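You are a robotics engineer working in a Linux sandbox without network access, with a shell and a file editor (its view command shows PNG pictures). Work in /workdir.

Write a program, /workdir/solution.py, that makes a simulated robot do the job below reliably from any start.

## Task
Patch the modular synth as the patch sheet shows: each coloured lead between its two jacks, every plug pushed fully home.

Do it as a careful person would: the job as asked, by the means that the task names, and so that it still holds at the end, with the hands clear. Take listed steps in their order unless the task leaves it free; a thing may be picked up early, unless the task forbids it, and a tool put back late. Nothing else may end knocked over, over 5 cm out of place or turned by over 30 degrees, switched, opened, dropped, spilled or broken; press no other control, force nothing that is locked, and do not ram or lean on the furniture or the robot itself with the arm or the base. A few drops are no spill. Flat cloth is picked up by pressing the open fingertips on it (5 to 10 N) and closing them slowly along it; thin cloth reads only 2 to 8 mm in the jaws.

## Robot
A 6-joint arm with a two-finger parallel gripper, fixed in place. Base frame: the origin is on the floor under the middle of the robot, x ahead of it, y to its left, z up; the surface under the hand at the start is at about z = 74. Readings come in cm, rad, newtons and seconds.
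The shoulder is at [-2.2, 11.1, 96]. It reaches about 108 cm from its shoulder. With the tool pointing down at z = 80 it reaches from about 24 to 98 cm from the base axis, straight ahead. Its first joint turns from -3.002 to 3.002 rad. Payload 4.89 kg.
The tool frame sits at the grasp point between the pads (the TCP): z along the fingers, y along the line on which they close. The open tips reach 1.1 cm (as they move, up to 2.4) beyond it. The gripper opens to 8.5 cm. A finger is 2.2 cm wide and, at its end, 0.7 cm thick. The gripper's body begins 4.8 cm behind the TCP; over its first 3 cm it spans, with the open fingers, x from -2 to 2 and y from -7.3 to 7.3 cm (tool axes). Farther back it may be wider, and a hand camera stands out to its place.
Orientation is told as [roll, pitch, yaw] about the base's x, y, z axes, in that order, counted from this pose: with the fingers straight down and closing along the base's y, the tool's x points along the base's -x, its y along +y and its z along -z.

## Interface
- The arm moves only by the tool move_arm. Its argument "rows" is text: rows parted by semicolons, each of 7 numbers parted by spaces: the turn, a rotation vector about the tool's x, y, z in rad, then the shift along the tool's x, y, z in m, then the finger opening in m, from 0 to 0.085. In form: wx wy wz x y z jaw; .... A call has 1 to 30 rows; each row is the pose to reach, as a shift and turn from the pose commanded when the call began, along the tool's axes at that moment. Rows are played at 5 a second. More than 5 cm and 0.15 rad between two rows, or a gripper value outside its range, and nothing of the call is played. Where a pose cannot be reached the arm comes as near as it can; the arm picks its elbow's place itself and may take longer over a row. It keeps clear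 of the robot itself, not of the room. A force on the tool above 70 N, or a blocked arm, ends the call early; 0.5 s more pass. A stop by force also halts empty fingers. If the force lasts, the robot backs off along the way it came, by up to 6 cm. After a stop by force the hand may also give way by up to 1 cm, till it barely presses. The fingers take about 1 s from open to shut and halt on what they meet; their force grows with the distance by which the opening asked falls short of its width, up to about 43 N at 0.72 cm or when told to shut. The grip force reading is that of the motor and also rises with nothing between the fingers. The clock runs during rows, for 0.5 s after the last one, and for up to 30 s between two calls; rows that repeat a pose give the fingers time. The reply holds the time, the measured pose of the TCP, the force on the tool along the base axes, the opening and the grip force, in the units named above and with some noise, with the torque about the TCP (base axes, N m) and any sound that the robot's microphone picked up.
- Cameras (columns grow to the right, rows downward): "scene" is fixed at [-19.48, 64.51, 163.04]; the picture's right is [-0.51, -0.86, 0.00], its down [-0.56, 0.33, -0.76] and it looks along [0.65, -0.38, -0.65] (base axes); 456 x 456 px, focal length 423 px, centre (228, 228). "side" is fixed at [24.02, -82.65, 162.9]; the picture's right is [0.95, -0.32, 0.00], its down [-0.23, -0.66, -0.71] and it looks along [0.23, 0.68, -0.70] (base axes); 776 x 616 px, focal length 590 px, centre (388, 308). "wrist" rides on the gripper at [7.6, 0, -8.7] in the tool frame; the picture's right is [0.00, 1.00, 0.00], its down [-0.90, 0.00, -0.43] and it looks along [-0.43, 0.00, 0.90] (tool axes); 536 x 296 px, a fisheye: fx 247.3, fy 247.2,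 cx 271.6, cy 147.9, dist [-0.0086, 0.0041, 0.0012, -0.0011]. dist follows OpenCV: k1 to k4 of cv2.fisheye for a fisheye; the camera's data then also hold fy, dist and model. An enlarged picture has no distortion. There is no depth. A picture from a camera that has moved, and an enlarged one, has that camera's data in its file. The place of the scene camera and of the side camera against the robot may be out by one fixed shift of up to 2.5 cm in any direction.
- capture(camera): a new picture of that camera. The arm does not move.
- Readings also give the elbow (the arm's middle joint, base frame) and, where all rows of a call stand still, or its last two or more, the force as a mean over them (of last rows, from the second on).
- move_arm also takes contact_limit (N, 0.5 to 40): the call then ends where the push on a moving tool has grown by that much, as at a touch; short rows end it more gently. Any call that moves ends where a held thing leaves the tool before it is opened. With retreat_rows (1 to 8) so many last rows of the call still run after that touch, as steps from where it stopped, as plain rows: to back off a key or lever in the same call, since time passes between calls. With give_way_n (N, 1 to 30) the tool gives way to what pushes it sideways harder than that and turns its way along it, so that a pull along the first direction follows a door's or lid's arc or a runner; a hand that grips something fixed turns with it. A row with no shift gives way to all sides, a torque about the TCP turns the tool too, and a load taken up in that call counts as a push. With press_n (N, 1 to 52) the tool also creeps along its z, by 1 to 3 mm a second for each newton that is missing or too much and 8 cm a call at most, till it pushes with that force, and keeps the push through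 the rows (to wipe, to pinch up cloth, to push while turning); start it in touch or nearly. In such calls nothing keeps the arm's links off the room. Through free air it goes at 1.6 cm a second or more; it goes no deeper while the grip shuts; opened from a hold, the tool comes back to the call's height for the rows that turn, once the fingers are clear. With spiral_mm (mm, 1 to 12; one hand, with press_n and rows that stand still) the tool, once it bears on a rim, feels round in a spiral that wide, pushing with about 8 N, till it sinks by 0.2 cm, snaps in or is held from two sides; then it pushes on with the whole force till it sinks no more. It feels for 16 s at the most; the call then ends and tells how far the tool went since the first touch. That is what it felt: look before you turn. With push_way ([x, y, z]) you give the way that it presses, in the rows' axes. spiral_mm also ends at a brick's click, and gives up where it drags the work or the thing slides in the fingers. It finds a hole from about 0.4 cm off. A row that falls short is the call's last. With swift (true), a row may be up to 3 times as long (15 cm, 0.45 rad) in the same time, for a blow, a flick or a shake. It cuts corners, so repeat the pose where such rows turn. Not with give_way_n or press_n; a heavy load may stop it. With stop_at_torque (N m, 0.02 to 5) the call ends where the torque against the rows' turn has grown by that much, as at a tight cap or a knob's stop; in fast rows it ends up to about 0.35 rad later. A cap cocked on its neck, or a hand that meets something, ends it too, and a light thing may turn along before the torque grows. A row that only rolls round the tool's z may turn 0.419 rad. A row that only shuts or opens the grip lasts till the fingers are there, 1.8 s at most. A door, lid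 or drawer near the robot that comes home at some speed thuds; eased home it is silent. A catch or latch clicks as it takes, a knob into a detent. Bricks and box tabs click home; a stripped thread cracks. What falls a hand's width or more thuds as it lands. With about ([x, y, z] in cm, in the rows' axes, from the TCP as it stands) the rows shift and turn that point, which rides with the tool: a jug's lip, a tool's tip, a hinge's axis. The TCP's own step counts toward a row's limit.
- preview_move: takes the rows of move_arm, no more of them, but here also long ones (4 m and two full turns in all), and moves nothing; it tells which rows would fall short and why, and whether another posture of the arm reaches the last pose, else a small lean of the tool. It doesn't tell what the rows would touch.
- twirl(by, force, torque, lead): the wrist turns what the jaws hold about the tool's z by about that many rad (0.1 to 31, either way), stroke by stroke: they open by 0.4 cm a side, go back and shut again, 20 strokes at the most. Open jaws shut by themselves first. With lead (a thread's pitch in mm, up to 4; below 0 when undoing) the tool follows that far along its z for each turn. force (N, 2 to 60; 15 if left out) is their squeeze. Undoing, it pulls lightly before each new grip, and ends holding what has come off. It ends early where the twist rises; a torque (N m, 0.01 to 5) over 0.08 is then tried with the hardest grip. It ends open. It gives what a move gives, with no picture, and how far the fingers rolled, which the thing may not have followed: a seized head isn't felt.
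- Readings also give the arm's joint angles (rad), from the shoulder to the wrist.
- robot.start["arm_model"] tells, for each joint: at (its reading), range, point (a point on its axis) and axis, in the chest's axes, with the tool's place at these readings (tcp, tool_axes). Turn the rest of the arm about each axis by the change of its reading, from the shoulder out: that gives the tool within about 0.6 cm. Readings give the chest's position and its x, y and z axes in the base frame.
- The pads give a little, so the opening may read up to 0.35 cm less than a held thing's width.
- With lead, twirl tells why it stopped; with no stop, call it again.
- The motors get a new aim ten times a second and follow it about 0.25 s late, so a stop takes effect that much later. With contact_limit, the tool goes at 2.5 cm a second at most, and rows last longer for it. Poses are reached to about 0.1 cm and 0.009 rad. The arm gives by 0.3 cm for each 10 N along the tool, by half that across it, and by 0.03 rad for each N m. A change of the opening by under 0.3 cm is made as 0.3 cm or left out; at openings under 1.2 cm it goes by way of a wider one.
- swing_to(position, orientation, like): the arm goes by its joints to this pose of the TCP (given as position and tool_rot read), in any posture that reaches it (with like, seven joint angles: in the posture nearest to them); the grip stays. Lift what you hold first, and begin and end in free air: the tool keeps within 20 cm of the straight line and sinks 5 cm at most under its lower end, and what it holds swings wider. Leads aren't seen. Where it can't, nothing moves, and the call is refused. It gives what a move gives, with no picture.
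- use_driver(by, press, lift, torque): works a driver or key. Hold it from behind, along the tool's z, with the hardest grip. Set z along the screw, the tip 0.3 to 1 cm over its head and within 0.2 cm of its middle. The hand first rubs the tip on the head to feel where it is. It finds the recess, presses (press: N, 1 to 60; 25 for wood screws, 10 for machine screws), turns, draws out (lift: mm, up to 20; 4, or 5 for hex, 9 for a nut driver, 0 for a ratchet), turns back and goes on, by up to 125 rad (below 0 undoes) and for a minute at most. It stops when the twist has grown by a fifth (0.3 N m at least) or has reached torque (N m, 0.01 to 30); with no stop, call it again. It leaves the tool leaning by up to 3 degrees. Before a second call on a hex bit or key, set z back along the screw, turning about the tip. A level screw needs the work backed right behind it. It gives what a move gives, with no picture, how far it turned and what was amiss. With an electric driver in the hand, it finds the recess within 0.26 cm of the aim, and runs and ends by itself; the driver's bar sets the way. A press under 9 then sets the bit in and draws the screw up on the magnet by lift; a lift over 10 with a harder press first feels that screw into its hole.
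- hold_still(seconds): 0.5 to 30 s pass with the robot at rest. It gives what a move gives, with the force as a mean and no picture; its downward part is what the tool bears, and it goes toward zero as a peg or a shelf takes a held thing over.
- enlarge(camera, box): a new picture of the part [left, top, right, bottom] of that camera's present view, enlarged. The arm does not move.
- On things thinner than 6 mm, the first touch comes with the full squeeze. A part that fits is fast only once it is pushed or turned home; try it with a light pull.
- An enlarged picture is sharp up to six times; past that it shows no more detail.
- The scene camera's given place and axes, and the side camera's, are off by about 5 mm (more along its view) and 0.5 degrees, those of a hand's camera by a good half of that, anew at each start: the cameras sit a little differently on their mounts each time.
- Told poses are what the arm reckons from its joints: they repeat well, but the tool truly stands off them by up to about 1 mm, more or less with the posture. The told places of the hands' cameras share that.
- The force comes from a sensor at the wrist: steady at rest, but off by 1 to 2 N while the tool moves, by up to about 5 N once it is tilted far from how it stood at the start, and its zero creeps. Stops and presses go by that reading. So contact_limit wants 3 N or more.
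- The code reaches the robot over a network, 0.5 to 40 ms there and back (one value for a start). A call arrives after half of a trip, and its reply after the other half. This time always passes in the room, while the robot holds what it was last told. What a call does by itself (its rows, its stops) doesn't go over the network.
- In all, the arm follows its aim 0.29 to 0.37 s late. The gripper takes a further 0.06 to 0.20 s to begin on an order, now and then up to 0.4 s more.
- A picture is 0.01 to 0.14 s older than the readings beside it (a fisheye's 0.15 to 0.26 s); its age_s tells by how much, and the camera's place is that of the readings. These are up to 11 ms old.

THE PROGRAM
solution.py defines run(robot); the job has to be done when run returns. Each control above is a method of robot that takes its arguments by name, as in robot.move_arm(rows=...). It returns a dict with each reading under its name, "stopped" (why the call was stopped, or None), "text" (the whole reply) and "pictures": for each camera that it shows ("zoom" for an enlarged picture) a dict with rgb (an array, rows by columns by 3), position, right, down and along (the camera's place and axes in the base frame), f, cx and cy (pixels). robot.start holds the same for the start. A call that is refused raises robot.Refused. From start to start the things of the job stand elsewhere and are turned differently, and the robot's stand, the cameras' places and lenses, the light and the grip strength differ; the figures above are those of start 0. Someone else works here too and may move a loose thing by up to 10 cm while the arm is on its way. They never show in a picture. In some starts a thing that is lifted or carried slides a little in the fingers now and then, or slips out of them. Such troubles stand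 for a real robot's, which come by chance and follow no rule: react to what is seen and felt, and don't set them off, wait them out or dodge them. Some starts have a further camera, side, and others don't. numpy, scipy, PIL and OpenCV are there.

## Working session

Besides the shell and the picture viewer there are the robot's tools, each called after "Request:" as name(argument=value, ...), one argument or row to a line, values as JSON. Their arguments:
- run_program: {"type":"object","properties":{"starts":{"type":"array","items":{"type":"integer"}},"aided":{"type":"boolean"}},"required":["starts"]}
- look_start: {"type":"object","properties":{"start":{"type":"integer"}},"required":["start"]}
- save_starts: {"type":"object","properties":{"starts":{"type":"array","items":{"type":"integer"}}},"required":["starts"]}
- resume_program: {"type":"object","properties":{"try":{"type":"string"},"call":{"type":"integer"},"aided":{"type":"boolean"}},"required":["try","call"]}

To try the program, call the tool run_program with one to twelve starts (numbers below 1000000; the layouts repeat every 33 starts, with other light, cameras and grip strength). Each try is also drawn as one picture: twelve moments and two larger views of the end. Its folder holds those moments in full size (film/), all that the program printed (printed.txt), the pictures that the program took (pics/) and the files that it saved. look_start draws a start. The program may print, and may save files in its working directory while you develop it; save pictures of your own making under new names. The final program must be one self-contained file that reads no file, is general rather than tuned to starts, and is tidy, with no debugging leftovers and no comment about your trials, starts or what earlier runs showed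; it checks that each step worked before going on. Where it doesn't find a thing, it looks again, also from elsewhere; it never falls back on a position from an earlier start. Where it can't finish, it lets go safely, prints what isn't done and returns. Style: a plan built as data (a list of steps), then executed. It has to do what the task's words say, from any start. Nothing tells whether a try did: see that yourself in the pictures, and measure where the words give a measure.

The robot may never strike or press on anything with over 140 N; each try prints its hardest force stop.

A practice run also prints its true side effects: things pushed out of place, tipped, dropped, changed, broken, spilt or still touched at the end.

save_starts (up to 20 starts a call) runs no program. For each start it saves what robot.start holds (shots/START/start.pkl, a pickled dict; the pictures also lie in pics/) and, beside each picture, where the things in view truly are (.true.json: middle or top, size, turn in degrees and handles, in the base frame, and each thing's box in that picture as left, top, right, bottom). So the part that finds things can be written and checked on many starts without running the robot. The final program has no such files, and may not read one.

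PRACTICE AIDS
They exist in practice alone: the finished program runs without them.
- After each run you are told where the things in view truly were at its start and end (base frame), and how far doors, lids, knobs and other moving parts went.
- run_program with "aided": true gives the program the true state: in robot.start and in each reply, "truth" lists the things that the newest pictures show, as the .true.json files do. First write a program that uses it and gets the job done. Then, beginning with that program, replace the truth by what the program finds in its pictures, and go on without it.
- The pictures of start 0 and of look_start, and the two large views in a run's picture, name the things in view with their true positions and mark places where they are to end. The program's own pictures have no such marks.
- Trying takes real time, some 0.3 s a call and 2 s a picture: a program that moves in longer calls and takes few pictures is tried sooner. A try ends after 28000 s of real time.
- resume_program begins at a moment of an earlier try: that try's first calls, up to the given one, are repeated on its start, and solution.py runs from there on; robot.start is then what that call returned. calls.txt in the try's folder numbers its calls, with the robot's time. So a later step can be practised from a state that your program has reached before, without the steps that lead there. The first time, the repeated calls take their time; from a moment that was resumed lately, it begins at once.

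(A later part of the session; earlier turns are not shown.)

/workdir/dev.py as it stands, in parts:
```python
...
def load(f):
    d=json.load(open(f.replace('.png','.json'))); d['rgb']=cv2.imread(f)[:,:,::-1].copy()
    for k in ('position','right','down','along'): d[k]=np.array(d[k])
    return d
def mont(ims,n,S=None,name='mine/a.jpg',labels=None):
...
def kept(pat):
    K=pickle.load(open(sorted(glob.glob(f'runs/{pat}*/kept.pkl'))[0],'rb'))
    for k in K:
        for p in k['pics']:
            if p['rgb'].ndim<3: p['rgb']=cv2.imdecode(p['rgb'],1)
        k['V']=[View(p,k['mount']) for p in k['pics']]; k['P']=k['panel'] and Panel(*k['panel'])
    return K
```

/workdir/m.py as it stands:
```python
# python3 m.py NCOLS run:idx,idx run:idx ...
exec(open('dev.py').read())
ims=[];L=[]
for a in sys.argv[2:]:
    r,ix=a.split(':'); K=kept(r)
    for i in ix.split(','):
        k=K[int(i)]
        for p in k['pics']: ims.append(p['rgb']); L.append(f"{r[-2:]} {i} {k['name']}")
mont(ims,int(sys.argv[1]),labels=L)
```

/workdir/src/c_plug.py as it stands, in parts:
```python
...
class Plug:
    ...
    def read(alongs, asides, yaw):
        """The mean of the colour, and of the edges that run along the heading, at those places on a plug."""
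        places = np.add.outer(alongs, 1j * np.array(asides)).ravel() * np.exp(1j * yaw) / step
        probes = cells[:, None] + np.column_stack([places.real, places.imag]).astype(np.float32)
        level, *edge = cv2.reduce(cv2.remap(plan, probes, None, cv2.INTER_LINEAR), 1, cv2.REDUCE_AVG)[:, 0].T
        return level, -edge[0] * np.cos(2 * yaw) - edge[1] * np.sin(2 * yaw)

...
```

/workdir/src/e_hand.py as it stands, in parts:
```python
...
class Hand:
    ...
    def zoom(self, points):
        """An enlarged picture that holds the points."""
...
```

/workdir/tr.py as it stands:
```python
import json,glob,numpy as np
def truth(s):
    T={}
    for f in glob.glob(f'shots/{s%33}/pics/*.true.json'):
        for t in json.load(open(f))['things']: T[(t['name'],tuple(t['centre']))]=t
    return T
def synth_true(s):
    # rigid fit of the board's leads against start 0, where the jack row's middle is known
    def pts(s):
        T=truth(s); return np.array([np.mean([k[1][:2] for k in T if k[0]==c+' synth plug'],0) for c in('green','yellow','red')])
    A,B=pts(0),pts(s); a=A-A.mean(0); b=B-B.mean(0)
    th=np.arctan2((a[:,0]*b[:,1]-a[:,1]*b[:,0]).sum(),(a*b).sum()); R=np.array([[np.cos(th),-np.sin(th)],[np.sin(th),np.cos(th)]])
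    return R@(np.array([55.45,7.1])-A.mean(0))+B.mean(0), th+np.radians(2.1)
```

Request:
run_program(
  starts=[82,95,71,91,33,36,37,40,41,44,52,65],
)

```text
start 82: the program ran to its end; ended at 2244 s after 1093 calls; force stops 0; side effects: none; picture: runs/021_start82/film.png
truly, at the start (base frame, cm): blue synth lead middle [10.5, 85.8, 74.2]; blue synth plug middle [14.9, 95.3, 74.5], turned 98.0 degrees; blue synth plug middle [18.3, 92.9, 74.5], turned 54.0 degrees; yellow synth lead middle [88.8, 21.6, 75.1]; yellow synth plug middle [94.6, 30.4, 75.4], turned 1.0 degrees; yellow synth plug middle [97.5, 27.4, 75.4], turned -32.0 degrees; green synth lead middle [32.9, 77.5, 75.1]; green synth plug middle [38.7, 86.2, 75.4], turned 126.0 degrees; green synth plug middle [41.7, 83.3, 75.4], turned -13.0 degrees; red synth lead middle [52.9, 37.3, 75.1]; red synth plug middle [44.1, 43.2, 75.4], turned -153.0 degrees; red synth plug middle [47.1, 46.1, 75.4], turned -148.0 degrees; orange synth lead middle [97.3, 4.6, 74.2]; orange synth plug middle [104.2, 12.4, 74.5], turned -12.0 degrees; orange synth plug middle [106.7, 9.0, 74.5], turned -41.0 degrees; purple synth lead middle [30.6, 59.7, 75.1]
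truly, at the end (base frame, cm): blue synth lead middle [41.8, 52.7, 82.1]; blue synth plug middle [50.8, 56.3, 84.7], turned -44.0 degrees; blue synth plug middle [45.2, 61.9, 84.7], turned 41.0 degrees; yellow synth lead middle [51.1, 47.2, 82.7]; yellow synth plug middle [63.9, 43.2, 84.7], turned -43.0 degrees; yellow synth plug middle [47.1, 60.0, 84.7], turned -2.0 degrees; green synth lead middle [49.0, 46.7, 82.6]; green synth plug middle [60.2, 47.0, 84.7], turned -45.0 degrees; green synth plug middle [48.9, 58.1, 84.7], turned 21.0 degrees; red synth lead middle [51.0, 44.3, 80.7]; red synth plug middle [54.6, 52.5, 84.7], turned 133.0 degrees; red synth plug middle [58.3, 48.8, 84.7], turned 135.0 degrees; orange synth lead middle [61.1, 35.1, 81.7]; orange synth plug middle [67.7, 39.5, 84.7], turned 130.0 degrees; orange synth plug middle [62.1, 45.0, 84.7], turned 135.0 degrees; purple synth lead middle [62.4, 31.6, 80.1]
purple lead, jack 12: stopped in row 3: the held thing left the tool; the commanded pose is now the measured one
purple lead, jack 12: the purple lead was not found
purple lead, jack 12: the purple lead was not found
purple lead, jack 12: the purple lead was not found
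purple lead, jack 12: the purple lead was not found
purple plug home in jack 12 from the left: no plug is home in it
purple lead, jack 12: the purple lead was not found
gave up (dev)

start 95: the program ran to its end; ended at 1574 s after 715 calls; force stops 0; side effects: none; picture: runs/021_start95/film.png
truly, at the start (base frame, cm): blue synth lead middle [13.6, 92.3, 74.2]; blue synth plug middle [21.7, 99.0, 74.5], turned 72.0 degrees; blue synth plug middle [23.7, 95.3, 74.5], turned 28.0 degrees; yellow synth lead middle [89.3, 21.6, 75.1]; yellow synth plug middle [95.0, 30.4, 75.4], turned 1.0 degrees; yellow synth plug middle [98.0, 27.4, 75.4], turned -32.0 degrees; green synth lead middle [33.0, 77.0, 75.1]; green synth plug middle [38.7, 85.8, 75.4], turned 127.0 degrees; green synth plug middle [41.7, 82.9, 75.4], turned -13.0 degrees; red synth lead middle [53.3, 37.1, 75.1]; red synth plug middle [44.4, 42.8, 75.4], turned -153.0 degrees; red synth plug middle [47.4, 45.8, 75.4], turned -147.0 degrees; orange synth lead middle [98.3, 10.0, 74.2]; orange synth plug middle [102.5, 19.6, 74.5], turned 6.0 degrees; orange synth plug middle [106.0, 17.2, 74.5], turned -23.0 degrees; purple synth lead middle [30.8, 59.2, 75.1]
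truly, at the end (base frame, cm): blue synth lead middle [42.2, 52.5, 82.2]; blue synth plug middle [51.2, 56.1, 84.7], turned -45.0 degrees; blue synth plug middle [45.5, 61.6, 84.7], turned 135.0 degrees; yellow synth lead middle [52.1, 47.4, 83.8]; yellow synth plug middle [47.4, 59.8, 84.7], turned 122.0 degrees; yellow synth plug middle [64.4, 43.1, 84.7], turned -47.0 degrees; green synth lead middle [49.4, 46.6, 82.8]; green synth plug middle [60.6, 46.8, 84.7], turned -45.0 degrees; green synth plug middle [49.3, 57.9, 84.7], turned 130.0 degrees; red synth lead middle [51.6, 44.1, 80.5]; red synth plug middle [55.0, 52.3, 84.7], turned 127.0 degrees; red synth plug middle [58.7, 48.7, 84.7], turned 136.0 degrees; orange synth lead middle [59.2, 35.9, 82.0]; orange synth plug middle [68.2, 39.4, 84.7], turned 135.0 degrees; orange synth plug middle [62.5, 44.9, 84.7], turned 136.0 degrees; purple synth lead middle [62.0, 33.6, 80.8]
All plugs are home.

start 71: the program ran to its end; ended at 1527 s after 690 calls; force stops 0; side effects: none; picture: runs/021_start71/film.png
truly, at the start (base frame, cm): blue synth lead middle [19.8, 86.3, 74.2]; blue synth plug middle [20.1, 96.7, 74.5], turned 120.0 degrees; blue synth plug middle [24.2, 95.8, 74.5], turned 77.0 degrees; yellow synth lead middle [89.5, 22.2, 75.1]; yellow synth plug middle [94.9, 31.2, 75.4], turned 3.0 degrees; yellow synth plug middle [98.0, 28.3, 75.4], turned -30.0 degrees; green synth lead middle [31.6, 76.0, 75.1]; green synth plug middle [37.1, 85.0, 75.4], turned 128.0 degrees; green synth plug middle [40.2, 82.1, 75.4], turned -11.0 degrees; red synth lead middle [53.0, 36.6, 75.1]; red synth plug middle [44.0, 42.2, 75.4], turned -151.0 degrees; red synth plug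 middle [46.9, 45.2, 75.4], turned -146.0 degrees; orange synth lead middle [107.2, 1.4, 74.2]; orange synth plug middle [106.4, 11.9, 74.5], turned 172.0 degrees; orange synth plug middle [110.6, 11.4, 74.5], turned 172.0 degrees; purple synth lead middle [29.9, 58.2, 75.1]
truly, at the end (base frame, cm): blue synth lead middle [42.4, 51.9, 80.9]; blue synth plug middle [44.3, 60.9, 84.7], turned 1.0 degrees; blue synth plug middle [50.1, 55.5, 84.7], turned 137.0 degrees; yellow synth lead middle [50.8, 46.5, 82.8]; yellow synth plug middle [63.7, 42.9, 84.7], turned -42.0 degrees; yellow synth plug middle [46.2, 59.1, 84.7], turned 5.0 degrees; green synth lead middle [48.7, 45.8, 82.5]; green synth plug middle [59.8, 46.5, 84.7], turned -43.0 degrees; green synth plug middle [48.2, 57.3, 84.7], turned -40.0 degrees; red synth lead middle [50.8, 43.5, 80.7]; red synth plug middle [54.0, 51.9, 84.7], turned 135.0 degrees; red synth plug middle [57.8, 48.3, 84.7], turned 137.0 degrees; orange synth lead middle [58.5, 35.4, 82.5]; orange synth plug middle [67.5, 39.3, 84.7], turned -39.0 degrees; orange synth plug middle [61.7, 44.7, 84.7], turned 137.0 degrees; purple synth lead middle [61.5, 33.2, 81.1]
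All plugs are home.

start 91: the program ran to its end; ended at 70 s after 60 calls; force stops 0; side effects: none; picture: runs/021_start91/film.png
truly, at the start (base frame, cm): blue synth lead middle [7.6, 64.4, 74.2]; blue synth plug middle [12.1, 73.9, 74.5], turned 100.0 degrees; blue synth plug middle [15.5, 71.4, 74.5], turned 11.0 degrees; yellow synth lead middle [85.8, 10.6, 75.1]; yellow synth plug middle [91.6, 19.4, 75.4], turned 1.0 degrees; yellow synth plug middle [94.6, 16.4, 75.4], turned -32.0 degrees; green synth lead middle [29.8, 66.3, 75.1]; green synth plug middle [35.6, 75.1, 75.4], turned 127.0 degrees; green synth plug middle [38.6, 72.2, 75.4], turned -13.0 degrees; red synth lead middle [49.9, 26.3, 75.1]; red synth plug middle [41.1, 32.1, 75.4], turned -153.0 degrees; red synth plug middle [44.0, 35.1, 75.4], turned -148.0 degrees; orange synth lead middle [102.7, -4.4, 74.2]; orange synth plug middle [107.2, 5.1, 74.5], turned 4.0 degrees; orange synth plug middle [110.6, 2.5, 74.5], turned -25.0 degrees; purple synth lead middle [27.5, 48.5, 75.1]
truly, at the end (base frame, cm): blue synth lead middle [7.6, 64.4, 74.2]; blue synth plug middle [12.1, 73.9, 74.5], turned 100.0 degrees; blue synth plug middle [15.5, 71.4, 74.5], turned 11.0 degrees; yellow synth lead middle [85.8, 10.6, 75.1]; yellow synth plug middle [91.6, 19.4, 75.4], turned 1.0 degrees; yellow synth plug middle [94.6, 16.4, 75.4], turned -32.0 degrees; green synth lead middle [29.8, 66.3, 75.1]; green synth plug middle [35.6, 75.1, 75.4], turned 127.0 degrees; green synth plug middle [38.6, 72.2, 75.4], turned -13.0 degrees; red synth lead middle [49.9, 26.3, 75.1]; red synth plug middle [41.1, 32.1, 75.4], turned -153.0 degrees; red synth plug middle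 [44.0, 35.1, 75.4], turned -148.0 degrees; orange synth lead middle [102.7, -4.4, 74.2]; orange synth plug middle [107.2, 5.1, 74.5], turned 4.0 degrees; orange synth plug middle [110.6, 2.5, 74.5], turned -25.0 degrees; purple synth lead middle [27.5, 48.5, 75.1]
read the patch sheet: the patch sheet could not be read
Not done: read the patch sheet; look over the leads

start 33: the program ran to its end; ended at 1473 s after 673 calls; force stops 0; side effects: none; picture: runs/021_start33/film.png
truly, at the start (base frame, cm): blue synth lead middle [67.9, 59.9, 74.2]; blue synth plug middle [76.0, 66.5, 74.5], turned 72.0 degrees; blue synth plug middle [78.0, 62.8, 74.5], turned 28.0 degrees; yellow synth lead middle [59.1, -32.4, 75.1]; yellow synth plug middle [69.3, -29.9, 75.4], turned -34.0 degrees; yellow synth plug middle [69.4, -34.1, 75.4], turned -73.0 degrees; green synth lead middle [56.1, 46.6, 75.1]; green synth plug middle [66.3, 49.0, 75.4], turned 83.0 degrees; green synth plug middle [66.5, 44.8, 75.4], turned -55.0 degrees; red synth lead middle [43.5, 3.6, 75.1]; red synth plug middle [41.0, 13.8, 75.4], turned 163.0 degrees; red synth plug middle [45.2, 14.0, 75.4], turned 169.0 degrees; orange synth lead middle [60.6, -54.8, 74.2]; orange synth plug middle [68.9, -48.4, 74.5], turned -23.0 degrees; orange synth plug middle [70.7, -52.2, 74.5], turned -52.0 degrees; purple synth lead middle [42.3, 35.1, 75.1]
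truly, at the end (base frame, cm): blue synth lead middle [46.7, 21.9, 81.1]; blue synth plug middle [54.5, 26.7, 84.7], turned 91.0 degrees; blue synth plug middle [54.8, 18.8, 84.7], turned 92.0 degrees; yellow synth lead middle [48.4, 11.9, 82.9]; yellow synth plug middle [55.5, 0.3, 84.7], turned -85.0 degrees; yellow synth plug middle [54.6, 24.1, 84.7], turned 92.0 degrees; green synth lead middle [47.0, 13.1, 82.7]; green synth plug middle [55.3, 5.6, 84.7], turned -88.0 degrees; green synth plug middle [54.7, 21.4, 84.7], turned 83.0 degrees; red synth lead middle [46.7, 9.9, 80.8]; red synth plug middle [55.0, 13.5, 84.7], turned 90.0 degrees; red synth plug middle [55.2, 8.2, 84.7], turned 92.0 degrees; orange synth lead middle [46.5, -1.2, 82.5]; orange synth plug middle [55.7, -5.0, 84.7], turned 90.0 degrees; orange synth plug middle [55.4, 2.9, 84.7], turned 92.0 degrees; purple synth lead middle [47.1, -5.1, 81.1]
All plugs are home.

start 36: the program ran to its end; ended at 1453 s after 668 calls; force stops 0; side effects: none; picture: runs/021_start36/film.png
truly, at the start (base frame, cm): blue synth lead middle [43.8, 57.4, 74.2]; blue synth plug middle [50.3, 65.6, 74.5], turned 84.0 degrees; blue synth plug middle [53.0, 62.3, 74.5], turned 40.0 degrees; yellow synth lead middle [58.1, -32.5, 75.1]; yellow synth plug middle [68.3, -30.4, 75.4], turned -36.0 degrees; yellow synth plug middle [68.3, -34.6, 75.4], turned -74.0 degrees; green synth lead middle [58.0, 46.5, 75.1]; green synth plug middle [68.3, 48.6, 75.4], turned 81.0 degrees; green synth plug middle [68.3, 44.4, 75.4], turned -58.0 degrees; red synth lead middle [43.8, 4.0, 75.1]; red synth plug middle [41.7, 14.3, 75.4], turned 161.0 degrees; red synth plug middle [45.9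, 14.3, 75.4], turned 166.0 degrees; orange synth lead middle [57.0, -40.4, 74.2]; orange synth plug middle [67.1, -43.8, 74.5], turned -90.0 degrees; orange synth plug middle [64.6, -47.2, 74.5], turned -117.0 degrees; purple synth lead middle [43.8, 35.6, 75.1]
truly, at the end (base frame, cm): blue synth lead middle [46.6, 22.6, 82.6]; blue synth plug middle [55.7, 18.8, 84.7], turned -90.0 degrees; blue synth plug middle [55.7, 26.7, 84.7], turned 88.0 degrees; yellow synth lead middle [50.0, 12.1, 83.9]; yellow synth plug middle [55.7, 24.0, 84.7], turned 90.0 degrees; yellow synth plug middle [55.6, 0.2, 84.7], turned 89.0 degrees; green synth lead middle [47.7, 13.3, 82.3]; green synth plug middle [55.6, 5.5, 84.7], turned -89.0 degrees; green synth plug middle [55.7, 21.4, 84.7], turned -80.0 degrees; red synth lead middle [47.4, 10.2, 80.6]; red synth plug middle [55.6, 13.4, 84.7], turned 87.0 degrees; red synth plug middle [55.6, 8.2, 84.7], turned 90.0 degrees; orange synth lead middle [46.5, -0.7, 82.7]; orange synth plug middle [55.6, -5.1, 84.7], turned 88.0 degrees; orange synth plug middle [55.6, 2.8, 84.7], turned 90.0 degrees; purple synth lead middle [46.9, -4.7, 81.2]
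All plugs are home.

start 37: the program ran to its end; ended at 1687 s after 747 calls; force stops 0; side effects: none; picture: runs/021_start37/film.png
truly, at the start (base frame, cm): blue synth lead middle [-1.6, 81.9, 74.2]; blue synth plug middle [6.3, 88.7, 74.5], turned 73.0 degrees; blue synth plug middle [8.4, 85.1, 74.5], turned 29.0 degrees; yellow synth lead middle [82.2, 22.0, 75.1]; yellow synth plug middle [87.7, 30.9, 75.4], turned 2.0 degrees; yellow synth plug middle [90.8, 28.0, 75.4], turned -31.0 degrees; green synth lead middle [24.7, 76.3, 75.1]; green synth plug middle [30.3, 85.2, 75.4], turned 128.0 degrees; green synth plug middle [33.4, 82.3, 75.4], turned -12.0 degrees; red synth lead middle [45.8, 36.7, 75.1]; red synth plug middle [36.9, 42.3, 75.4], turned -152.0 degrees; red synth plug middle [39.8, 45.3, 75.4], turned -146.0 degrees; orange synth lead middle [95.6, -3.0, 74.2]; orange synth plug middle [96.2, 7.4, 74.5], turned 165.0 degrees; orange synth plug middle [100.3, 6.4, 74.5], turned 165.0 degrees; purple synth lead middle [22.9, 58.4, 75.1]
truly, at the end (base frame, cm): blue synth lead middle [34.3, 51.6, 82.6]; blue synth plug middle [43.3, 55.7, 84.7], turned -44.0 degrees; blue synth plug middle [37.6, 61.1, 84.7], turned 134.0 degrees; yellow synth lead middle [44.4, 47.0, 83.7]; yellow synth plug middle [39.5, 59.3, 84.7], turned 136.0 degrees; yellow synth plug middle [56.8, 43.0, 84.7], turned 136.0 degrees; green synth lead middle [41.9, 46.1, 82.8]; green synth plug middle [53.0, 46.6, 84.7], turned -44.0 degrees; green synth plug middle [41.4, 57.5, 84.7], turned -42.0 degrees; red synth lead middle [43.9, 43.7, 80.5]; red synth plug middle [47.2, 52.0, 84.7], turned 134.0 degrees; red synth plug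 middle [51.0, 48.4, 84.7], turned 137.0 degrees; orange synth lead middle [51.4, 35.5, 82.7]; orange synth plug middle [60.7, 39.3, 84.7], turned 135.0 degrees; orange synth plug middle [54.9, 44.8, 84.7], turned 136.0 degrees; purple synth lead middle [54.6, 33.9, 80.6]
All plugs are home.

start 40: the program ran to its end; ended at 1443 s after 669 calls; force stops 0; side effects: none; picture: runs/021_start40/film.png
truly, at the start (base frame, cm): blue synth lead middle [6.2, 80.2, 74.2]; blue synth plug middle [13.0, 88.1, 74.5], turned 81.0 degrees; blue synth plug middle [15.6, 84.8, 74.5], turned 38.0 degrees; yellow synth lead middle [78.2, 18.1, 75.1]; yellow synth plug middle [84.0, 26.8, 75.4], turned 1.0 degrees; yellow synth plug middle [86.9, 23.9, 75.4], turned -32.0 degrees; green synth lead middle [22.3, 73.9, 75.1]; green synth plug middle [28.1, 82.7, 75.4], turned 126.0 degrees; green synth plug middle [31.1, 79.7, 75.4], turned -13.0 degrees; red synth lead middle [42.3, 33.8, 75.1]; red synth plug middle [33.5, 39.6, 75.4], turned -153.0 degrees; red synth plug middle [36.5, 42.6, 75.4], turned -148.0 degrees; orange synth lead middle [89.5, 6.1, 74.2]; orange synth plug middle [98.8, 11.0, 74.5], turned -33.0 degrees; orange synth plug middle [100.0, 6.9, 74.5], turned -62.0 degrees; purple synth lead middle [20.0, 56.1, 75.1]
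truly, at the end (base frame, cm): blue synth lead middle [31.1, 48.9, 82.6]; blue synth plug middle [40.2, 52.7, 84.7], turned -46.0 degrees; blue synth plug middle [34.6, 58.3, 84.7], turned -42.0 degrees; yellow synth lead middle [40.9, 43.9, 84.0]; yellow synth plug middle [36.5, 56.4, 84.7], turned 134.0 degrees; yellow synth plug middle [53.3, 39.6, 84.7], turned -47.0 degrees; green synth lead middle [38.5, 43.3, 82.3]; green synth plug middle [49.5, 43.3, 84.7], turned -45.0 degrees; green synth plug middle [38.3, 54.5, 84.7], turned -34.0 degrees; red synth lead middle [40.7, 40.6, 80.6]; red synth plug middle [44.0, 48.9, 84.7], turned -2.0 degrees; red synth plug middle [47.7, 45.2, 84.7], turned 135.0 degrees; orange synth lead middle [48.6, 32.3, 81.9]; orange synth plug middle [51.4, 41.5, 84.7], turned -45.0 degrees; orange synth plug middle [57.1, 35.9, 84.7], turned 129.0 degrees; purple synth lead middle [51.2, 29.8, 80.8]
All plugs are home.

start 41: the program ran to its end; ended at 1393 s after 662 calls; force stops 0; side effects: none; picture: runs/021_start41/film.png
truly, at the start (base frame, cm): blue synth lead middle [-9.3, 76.4, 74.2]; blue synth plug middle [-3.8, 85.3, 74.5], turned 90.0 degrees; blue synth plug middle [-0.7, 82.4, 74.5], turned 47.0 degrees; yellow synth lead middle [71.1, 18.1, 75.1]; yellow synth plug middle [76.9, 26.8, 75.4], turned 1.0 degrees; yellow synth plug middle [79.9, 23.9, 75.4], turned -32.0 degrees; green synth lead middle [15.2, 73.9, 75.1]; green synth plug middle [21.0, 82.7, 75.4], turned 126.0 degrees; green synth plug middle [24.0, 79.7, 75.4], turned -13.0 degrees; red synth lead middle [35.2, 33.8, 75.1]; red synth plug middle [26.4, 39.6, 75.4], turned -153.0 degrees; red synth plug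 middle [29.4, 42.6, 75.4], turned -148.0 degrees; orange synth lead middle [84.4, 7.7, 74.2]; orange synth plug middle [88.3, 17.4, 74.5], turned 8.0 degrees; orange synth plug middle [91.8, 15.1, 74.5], turned -22.0 degrees; purple synth lead middle [12.9, 56.1, 75.1]
truly, at the end (base frame, cm): blue synth lead middle [24.0, 48.8, 82.6]; blue synth plug middle [33.0, 52.7, 84.7], turned -45.0 degrees; blue synth plug middle [27.4, 58.3, 84.7], turned -42.0 degrees; yellow synth lead middle [33.9, 44.0, 83.9]; yellow synth plug middle [29.3, 56.4, 84.7], turned 133.0 degrees; yellow synth plug middle [46.2, 39.7, 84.7], turned 135.0 degrees; green synth lead middle [31.4, 43.3, 82.3]; green synth plug middle [42.4, 43.4, 84.7], turned -44.0 degrees; green synth plug middle [31.2, 54.6, 84.7], turned -40.0 degrees; red synth lead middle [33.4, 40.8, 80.6]; red synth plug middle [36.8, 49.0, 84.7], turned 133.0 degrees; red synth plug middle [40.6, 45.3, 84.7], turned 135.0 degrees; orange synth lead middle [40.7, 32.3, 82.7]; orange synth plug middle [50.0, 36.0, 84.7], turned -42.0 degrees; orange synth plug middle [44.4, 41.5, 84.7], turned 136.0 degrees; purple synth lead middle [43.7, 30.0, 81.2]
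All plugs are home.

start 44: the program ran to its end; ended at 1424 s after 668 calls; force stops 0; side effects: none; picture: runs/021_start44/film.png
truly, at the start (base frame, cm): blue synth lead middle [15.7, 86.4, 74.2]; blue synth plug middle [22.2, 94.6, 74.5], turned 84.0 degrees; blue synth plug middle [24.9, 91.4, 74.5], turned 40.0 degrees; yellow synth lead middle [82.4, 14.1, 75.1]; yellow synth plug middle [88.3, 22.8, 75.4], turned 8.0 degrees; yellow synth plug middle [91.2, 19.8, 75.4], turned -30.0 degrees; green synth lead middle [26.9, 70.3, 75.1]; green synth plug middle [32.8, 79.1, 75.4], turned 126.0 degrees; green synth plug middle [35.7, 76.1, 75.4], turned -12.0 degrees; red synth lead middle [46.6, 30.1, 75.1]; red synth plug middle [37.9, 36.0, 75.4], turned -154.0 degrees; red synth plug middle [40.9, 38.9, 75.4], turned -149.0 degrees; orange synth lead middle [94.7, -3.8, 74.2]; orange synth plug middle [98.6, 6.0, 74.5], turned 9.0 degrees; orange synth plug middle [102.1, 3.7, 74.5], turned -21.0 degrees; purple synth lead middle [24.5, 52.6, 75.1]
truly, at the end (base frame, cm): blue synth lead middle [35.5, 45.3, 82.3]; blue synth plug middle [44.4, 49.0, 84.7], turned -46.0 degrees; blue synth plug middle [38.9, 54.6, 84.7], turned -42.0 degrees; yellow synth lead middle [45.2, 40.3, 83.7]; yellow synth plug middle [40.7, 52.7, 84.7], turned 133.0 degrees; yellow synth plug middle [57.5, 35.9, 84.7], turned 134.0 degrees; green synth lead middle [42.6, 39.5, 82.8]; green synth plug middle [53.8, 39.6, 84.7], turned -46.0 degrees; green synth plug middle [42.6, 50.9, 84.7], turned -44.0 degrees; red synth lead middle [44.6, 37.0, 80.5]; red synth plug middle [48.2, 45.2, 84.7], turned 132.0 degrees; red synth plug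 middle [51.9, 41.5, 84.7], turned 135.0 degrees; orange synth lead middle [51.9, 28.5, 82.7]; orange synth plug middle [61.2, 32.1, 84.7], turned -34.0 degrees; orange synth plug middle [55.6, 37.7, 84.7], turned 134.0 degrees; purple synth lead middle [54.8, 27.0, 80.6]
All plugs are home.

start 52: the program ran to its end; ended at 1448 s after 672 calls; force stops 0; side effects: none; picture: runs/021_start52/film.png
truly, at the start (base frame, cm): blue synth lead middle [9.8, 89.7, 74.2]; blue synth plug middle [19.0, 94.8, 74.5], turned 61.0 degrees; blue synth plug middle [20.3, 90.8, 74.5], turned 18.0 degrees; yellow synth lead middle [74.7, 14.5, 75.1]; yellow synth plug middle [80.4, 23.3, 75.4], turned 1.0 degrees; yellow synth plug middle [83.4, 20.3, 75.4], turned -32.0 degrees; green synth lead middle [18.7, 70.4, 75.1]; green synth plug middle [24.6, 79.2, 75.4], turned 126.0 degrees; green synth plug middle [27.5, 76.2, 75.4], turned -13.0 degrees; red synth lead middle [38.7, 30.3, 75.1]; red synth plug middle [30.0, 36.1, 75.4], turned -153.0 degrees; red synth plug middle [32.9, 39.1, 75.4], turned -148.0 degrees; orange synth lead middle [74.8, -1.2, 74.2]; orange synth plug middle [82.4, 6.0, 74.5], turned -17.0 degrees; orange synth plug middle [84.6, 2.4, 74.5], turned -46.0 degrees; purple synth lead middle [16.4, 52.6, 75.1]
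truly, at the end (base frame, cm): blue synth lead middle [27.7, 45.4, 82.5]; blue synth plug middle [36.8, 49.1, 84.7], turned -45.0 degrees; blue synth plug middle [31.1, 54.7, 84.7], turned -42.0 degrees; yellow synth lead middle [37.5, 40.3, 83.7]; yellow synth plug middle [33.0, 52.8, 84.7], turned 134.0 degrees; yellow synth plug middle [49.9, 36.1, 84.7], turned -48.0 degrees; green synth lead middle [34.9, 39.6, 82.9]; green synth plug middle [46.2, 39.8, 84.7], turned -46.0 degrees; green synth plug middle [34.9, 51.0, 84.7], turned 134.0 degrees; red synth lead middle [37.1, 37.2, 80.5]; red synth plug middle [40.5, 45.4, 84.7], turned 132.0 degrees; red synth plug middle [44.3, 41.7, 84.7], turned 136.0 degrees; orange synth lead middle [44.4, 28.7, 82.6]; orange synth plug middle [53.7, 32.3, 84.7], turned -43.0 degrees; orange synth plug middle [48.1, 37.9, 84.7], turned 136.0 degrees; purple synth lead middle [47.4, 26.4, 81.2]
All plugs are home.

start 65: the program ran to its end; ended at 1484 s after 681 calls; force stops 0; side effects: none; picture: runs/021_start65/film.png
truly, at the start (base frame, cm): blue synth lead middle [10.6, 87.4, 74.2]; blue synth plug middle [16.7, 95.8, 74.5], turned 86.0 degrees; blue synth plug middle [19.6, 92.7, 74.5], turned 43.0 degrees; yellow synth lead middle [85.3, 18.1, 75.1]; yellow synth plug middle [91.0, 26.8, 75.4], turned 1.0 degrees; yellow synth plug middle [94.0, 23.9, 75.4], turned -32.0 degrees; green synth lead middle [29.3, 73.9, 75.1]; green synth plug middle [35.2, 82.7, 75.4], turned 126.0 degrees; green synth plug middle [38.1, 79.7, 75.4], turned -13.0 degrees; red synth lead middle [49.3, 33.8, 75.1]; red synth plug middle [40.5, 39.6, 75.4], turned -153.0 degrees; red synth plug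 middle [43.5, 42.6, 75.4], turned -148.0 degrees; orange synth lead middle [85.5, -0.4, 74.2]; orange synth plug middle [90.9, 8.6, 74.5], turned -1.0 degrees; orange synth plug middle [94.0, 5.8, 74.5], turned -30.0 degrees; purple synth lead middle [27.0, 56.1, 75.1]
truly, at the end (base frame, cm): blue synth lead middle [38.2, 49.0, 82.3]; blue synth plug middle [47.1, 52.7, 84.7], turned -44.0 degrees; blue synth plug middle [41.5, 58.3, 84.7], turned 92.0 degrees; yellow synth lead middle [48.0, 44.1, 83.8]; yellow synth plug middle [43.4, 56.4, 84.7], turned 132.0 degrees; yellow synth plug middle [60.2, 39.6, 84.7], turned 135.0 degrees; green synth lead middle [45.3, 43.2, 82.7]; green synth plug middle [56.5, 43.3, 84.7], turned -46.0 degrees; green synth plug middle [45.3, 54.5, 84.7], turned -44.0 degrees; red synth lead middle [47.4, 40.7, 80.6]; red synth plug middle [50.9, 48.9, 84.7], turned 131.0 degrees; red synth plug middle [54.6, 45.2, 84.7], turned 135.0 degrees; orange synth lead middle [54.7, 32.2, 82.7]; orange synth plug middle [64.0, 35.8, 84.7], turned 127.0 degrees; orange synth plug middle [58.4, 41.4, 84.7], turned 135.0 degrees; purple synth lead middle [57.7, 30.7, 80.6]
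All plugs are home.
```

```bash
cd /workdir; for s in 82 95 71 33 36 37 40 41 44 52 65; do echo $s presses $(grep -c "^press" runs/021_start$s/log.txt) rakes $(grep -c "^rake " runs/021_start$s/log.txt) drift $(grep "^panel moved" runs/021_start$s/log.txt | tr -d '[]' | awk '{a+=$3;b+=$4;c+=$5} END{print a,b,c}') $(grep FINAL runs/021_start$s/log.txt | tr -d '[]' | awk '{m=-9;n=9;for(i=3;i<=NF;i+=2){if($i>m)m=$i;if($i<n)n=$i} print "gaps",n,m}'); done; grep -B12 -A32 -m1 TROUBLE runs/021_start82/log.txt | cut -c1-170; cat runs/021_start91/log.txt | head -8
```

```text
82 presses 13 rakes 0 drift 0.01 -0.94 0.03
95 presses 14 rakes 0 drift 0.06 -1.06 0.05 gaps -0.02 0.03
71 presses 14 rakes 1 drift -0.07 -0.84 0.05 gaps -0.01 0.02
33 presses 14 rakes 0 drift 0.1 -0.91 -0.04 gaps -0.02 0.02
36 presses 14 rakes 0 drift 0.22 -0.83 -0.25 gaps -0.02 0.02
37 presses 15 rakes 0 drift 0.09 -1.1 0.07 gaps -0.01 0.02
40 presses 14 rakes 0 drift 0.08 -0.87 0.15 gaps -0.01 0.03
41 presses 14 rakes 0 drift 0.04 -0.92 0.32 gaps -0.02 0.02
44 presses 14 rakes 0 drift -0.11 -0.76 0.19 gaps -0.02 0.02
52 presses 14 rakes 0 drift 0.18 -1.02 0.13 gaps -0.04 0.01
65 presses 14 rakes 0 drift 0.04 -0.74 0.07 gaps -0.02 0.03
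# 11 wide 183.80 call 77
# 12 nearpurple 190.80 call 81
purple [[34.51 9.20 -9.27] [-77.15 -1.44] [1.00 1.00]]
option 0.00 1390
# 13 lastpurple 196.20 call 84
last look [1.00] [1.00 1.00 1.00] [0.03 -0.00 -0.06] [0.01 0.00 0.02] 1.00
pinch True [-0.01 0.00 0.26]
width 0.89 [-1.56 0.00 2.39] [-1.00 0.00 0.00]
# 14 pre 221.30 call 90
panel moved [-0.00 0.00] 0.03
# 15 heldpurple 221.30 call 91
slip [-0.01 0.00] 0.39 2
TROUBLE purple 11 stopped in row 3: the held thing left the tool; the commanded pose is now the measured one
# 16 trouble 229.80 call 97
# 17 check 236.80 call 103
panel moved [0.01 0.00] 0.00
GAP 11
# 18 wide 243.30 call 106
# 19 nearpurple 249.10 call 110
purple
# 20 nearpurple 260.70 call 115
purple
# 21 wide 270.30 call 118
# 22 wide 272.10 call 120
# 23 wide 274.50 call 122
# 24 wide 276.20 call 124
# 25 nearpurple 281.20 call 128
purple
# 26 nearpurple 291.80 call 132
purple
# 27 wide 300.70 call 135
# 28 nearpurple 306.00 call 139
purple
# 29 nearpurple 312.70 call 143
purple
# 30 wide 318.90 call 146
# 31 wide 320.70 call 148
# 32 wide 323.10 call 150
# 33 wide 324.80 call 152
# 34 nearpurple 330.00 call 156
purple
# 35 wide 337.50 call 159
# 36 wide 339.30 call 161
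# 37 wide 341.60 call 163
# 38 wide 343.30 call 165
# 0 row 7.50 call 5
panel [56.38 37.04 84.75] 45.14 0.06 [16 6 6 6 7 6 6 6 7]
# 1 ref 28.80 call 21
# 2 sheet 33.40 call 24
# 3 sheet 35.50 call 26
# 4 sheet 37.20 call 28
# 5 sheet 39.30 call 30
# 6 sheet 41.00 call 32
```

```bash
cd /workdir && python3 m.py 3 021_start91:2,3,4,5,11,14
```

```text
(no output)
```

View /workdir/mine/a.jpg

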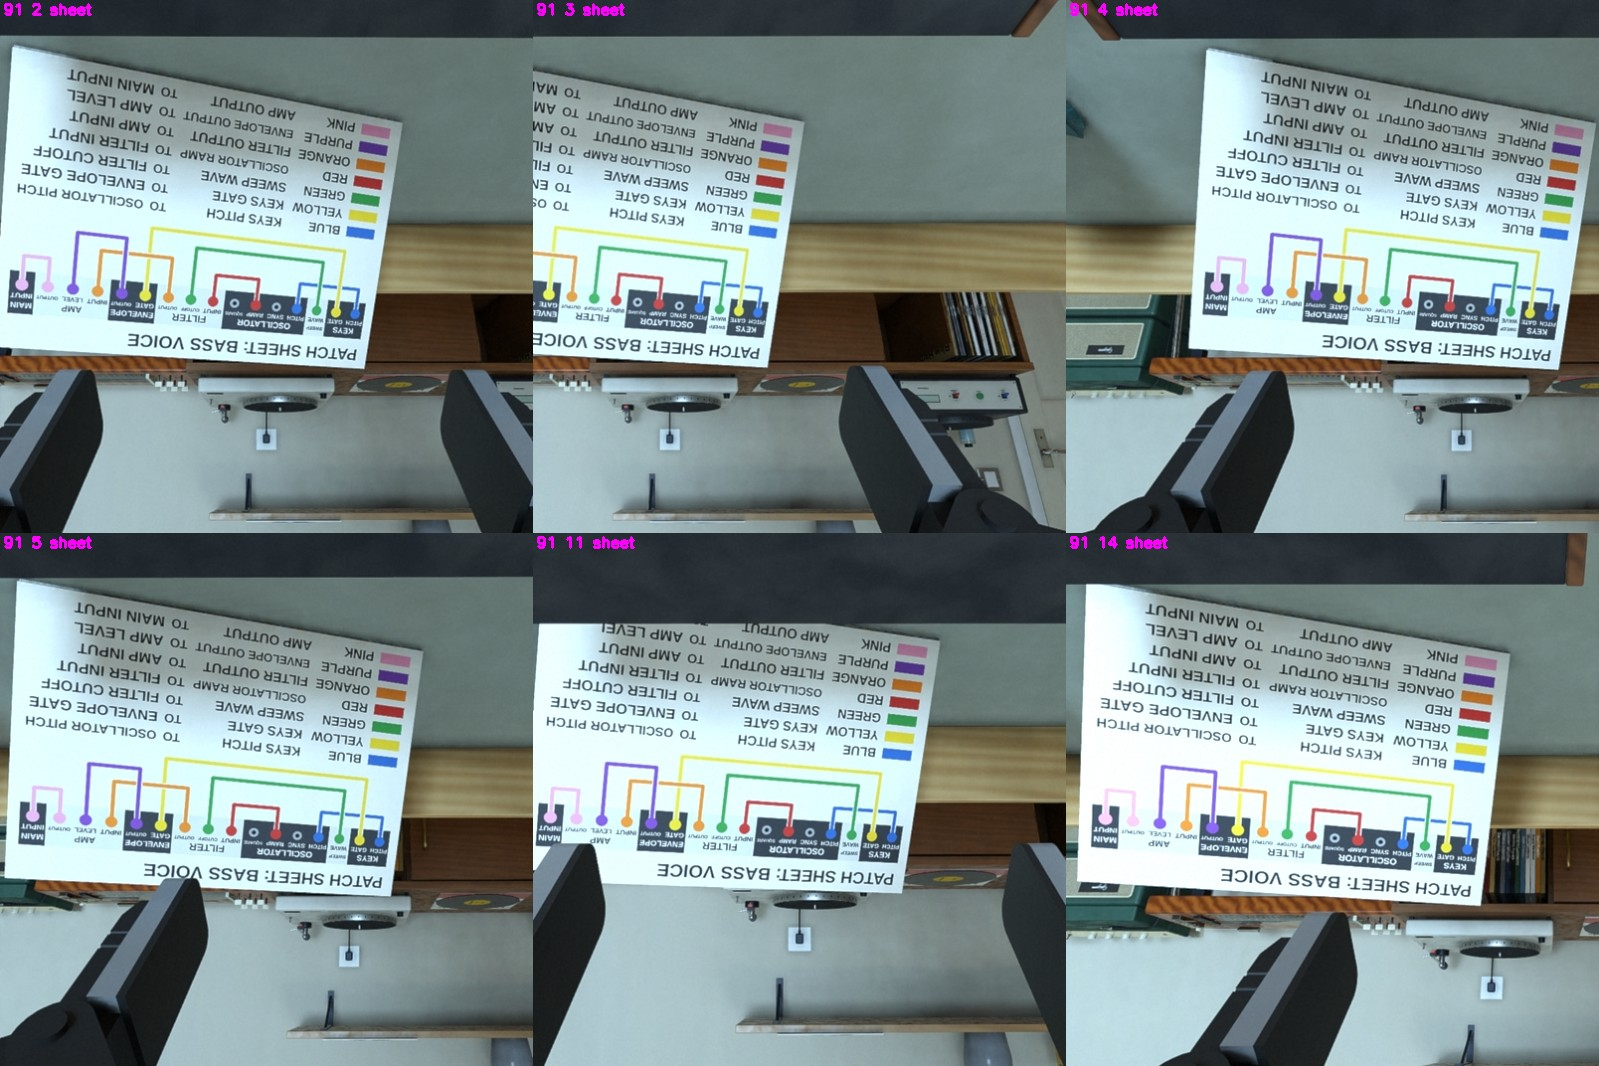

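```bash
cd /workdir && python3 m.py 4 021_start82:12,13,15,16,17,18,19,20
```

```text
(no output)
```

View /workdir/mine/a.jpg

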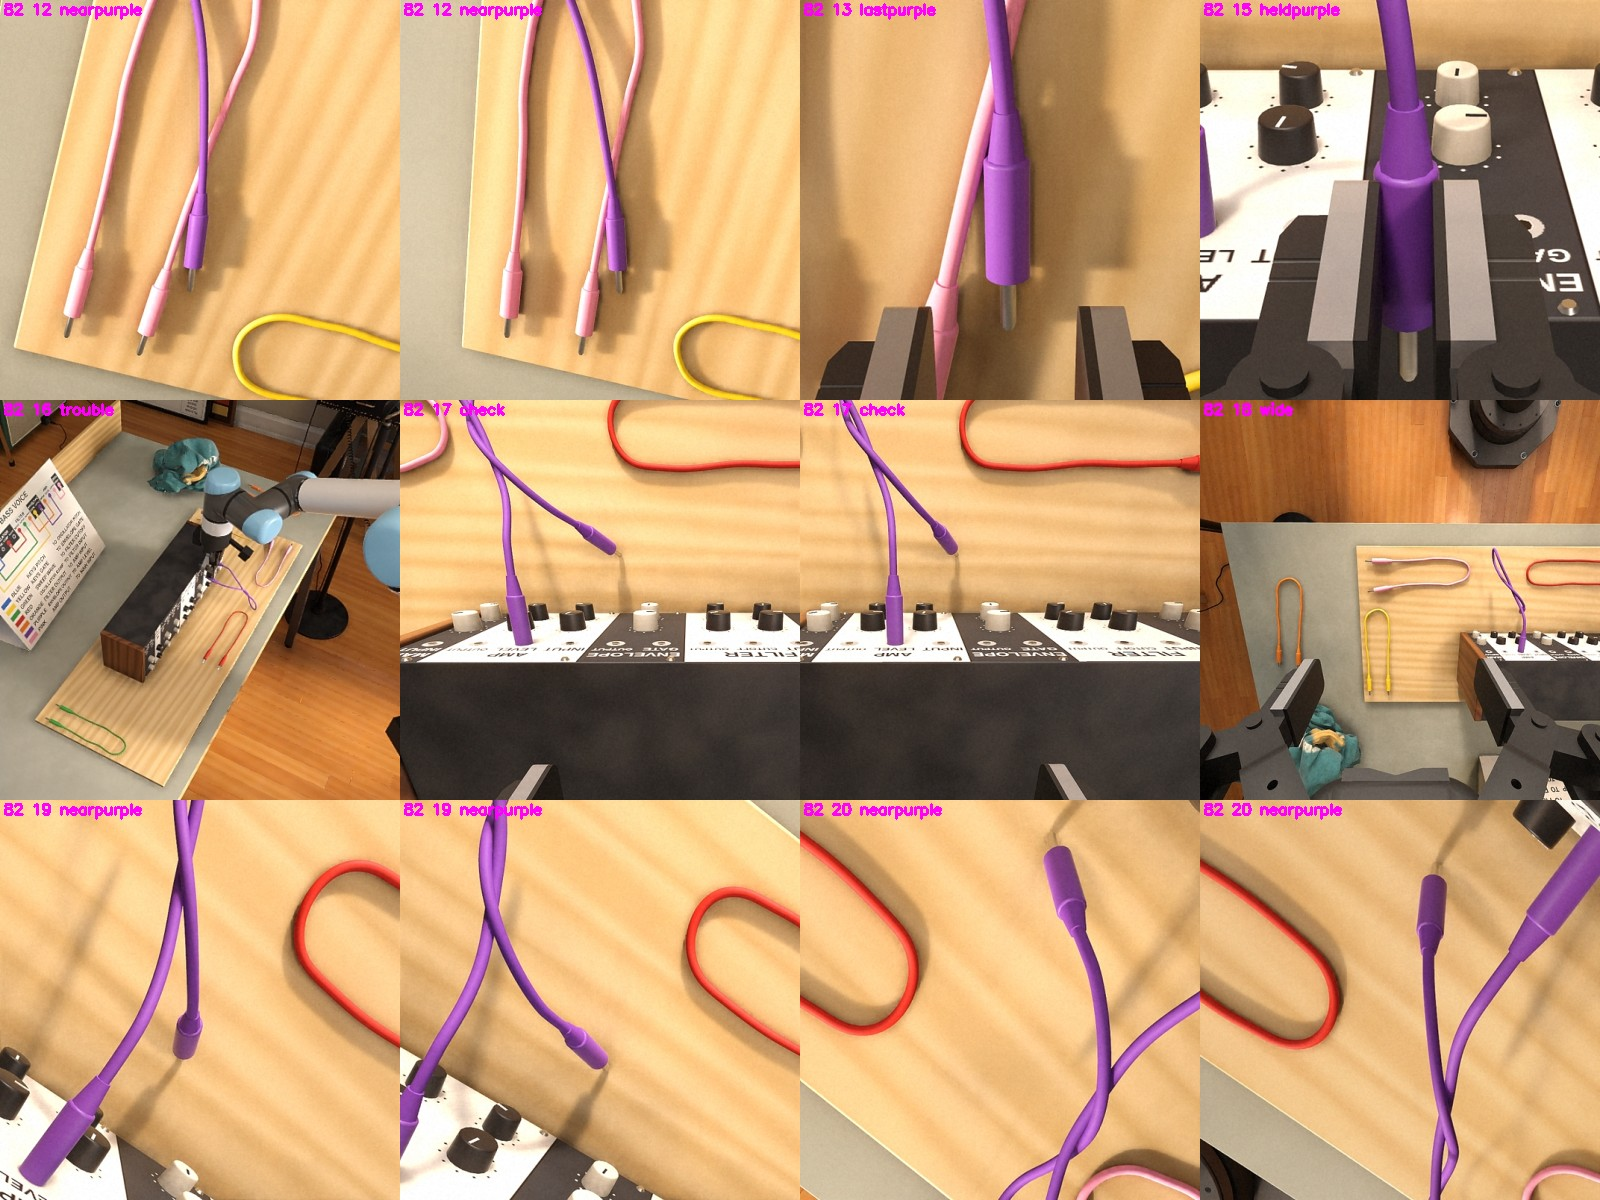

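```bash
cd /workdir && grep -h survey runs/021_start*/log.txt | sed 's/\[\([a-z]\)\([a-z]*\) /[\1\2 /g' | cut -c1-250; cat > t11.py <<'EOF'
exec(open('dev.py').read())
import os
PAT={'blue': [0, 3], 'yellow': [1, 10], 'green': [2, 8], 'red': [5, 7], 'orange': [9, 12], 'purple': [11, 13], 'pink': [14, 15]}
COL={j:c for c in PAT for j in PAT[c]}
S={}
for d in sorted(glob.glob('runs/019*')+glob.glob('runs/02[01]*')):
    run=d[5:]; K=kept(run); r=[k for k in K if k['name']=='ref'][-1]
    fs=sorted(glob.glob(d+'/pics/*zoom.png')); sheet=load(fs[9])
    enc=lambda k:dict(k,V=None,P=None,pics=[dict(p,rgb=cv2.imencode('.png',p['rgb'])[1]) for p in k['pics']])
    S[run]=dict(ref=enc(r),row=enc([k for k in K if k['name']=='row'][-1]),sheet=sheet,wide=[enc(k) for k in K if k['name']=='wide'][:3],check=[enc(k) for k in K if k['name']=='check'][-9:],
      near=[enc(k) for k in K if k['name'].startswith('near')][:16])
pickle.dump(S,open('mine/set2.pkl','wb'))
mont([S[r]['sheet']['rgb'] for r in S],6,labels=[r[9:] for r in S])
EOF
python3 t11.py
```

```text
survey [red 0.82 [-7.32 14.31]] [orange 0.73 [55.85 -11.09]] [green 0.68 [-41.54 -12.73]] [pink 0.75 [38.60 14.22]] [purple 0.74 [-38.59 14.28]] [blue 0.56 [-54.96 -24.42]] [yellow 0.58 [37.33 -12.72]]
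survey [orange 0.76 [54.24 -8.48]] [blue 0.79 [-55.20 3.04]] [green 0.78 [-37.20 -12.64]] [red 0.87 [-7.36 10.08]] [pink 0.76 [38.64 14.24]] [purple 0.75 [-38.56 14.32]] [yellow 0.71 [41.60 -12.72]]
survey [green 0.53 [-41.57 -12.67]] [orange 0.60 [63.28 -2.91]] [red 0.56 [-7.30 10.10]] [blue 0.59 [-61.44 1.72]] [yellow 0.45 [37.30 -12.58]] [purple 0.54 [-38.58 10.05]] [pink 0.52 [-38.59 14.35]]
survey [purple 0.53 [-38.48 14.31]] [green 0.42 [-41.53 -12.61]] [red 0.67 [-7.35 14.37]] [yellow 0.40 [41.59 -12.67]] [pink 0.53 [38.53 14.37]] [orange 0.51 [62.69 -9.45]] [blue 0.42 [-56.01 -5.37]]
survey [green 0.49 [-37.35 -12.62]] [yellow 0.41 [41.59 -12.67]] [purple 0.60 [-38.59 14.31]] [red 0.75 [-7.35 14.37]] [orange 0.43 [56.12 -14.43]] [pink 0.54 [38.59 14.31]] [blue 0.50 [-60.88 3.57]]
survey [pink 0.69 [38.63 14.31]] [yellow 0.41 [37.32 -12.61]] [orange 0.45 [56.53 -7.71]] [red 0.83 [-7.31 14.36]] [green 0.59 [-41.50 -12.65]] [purple 0.77 [-38.61 14.26]] [blue 0.53 [-55.78 -15.15]]
survey [green 0.46 [-41.69 -12.67]] [purple 0.60 [-38.66 14.37]] [yellow 0.30 [41.65 -12.62]] [pink 0.57 [38.63 14.36]] [orange 0.58 [55.11 -0.39]] [blue 0.41 [-56.68 -19.30]] [red 0.73 [-7.36 10.06]]
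survey [green 0.57 [-41.53 -12.62]] [blue 0.51 [-59.58 -8.26]] [yellow 0.45 [41.53 -12.61]] [orange 0.65 [54.32 0.62]] [pink 0.70 [38.48 14.31]] [purple 0.71 [-38.53 14.37]] [red 0.78 [-7.35 10.07]]
survey [yellow 0.38 [37.35 -12.71]] [pink 0.65 [38.58 14.34]] [green 0.38 [-41.58 -12.63]] [orange 0.43 [58.89 -5.76]] [purple 0.49 [-38.59 14.31]] [red 0.56 [-7.33 10.09]] [blue 0.40 [-61.91 -9.24]]
survey [green 0.53 [-41.58 -12.67]] [red 0.72 [-7.31 10.12]] [purple 0.70 [-38.60 14.32]] [yellow 0.32 [37.36 -12.74]] [orange 0.57 [56.87 -6.32]] [pink 0.63 [-38.60 10.13]] [blue 0.57 [-64.78 -1.83]]
survey [orange 0.19 [50.21 -10.32]] [green 0.40 [-37.37 -12.55]] [red 0.66 [-7.35 14.31]] [purple 0.51 [-38.61 10.12]] [yellow 0.40 [37.27 -12.62]] [pink 0.44 [38.54 14.31]] [blue 0.42 [-58.89 -8.18]]
```

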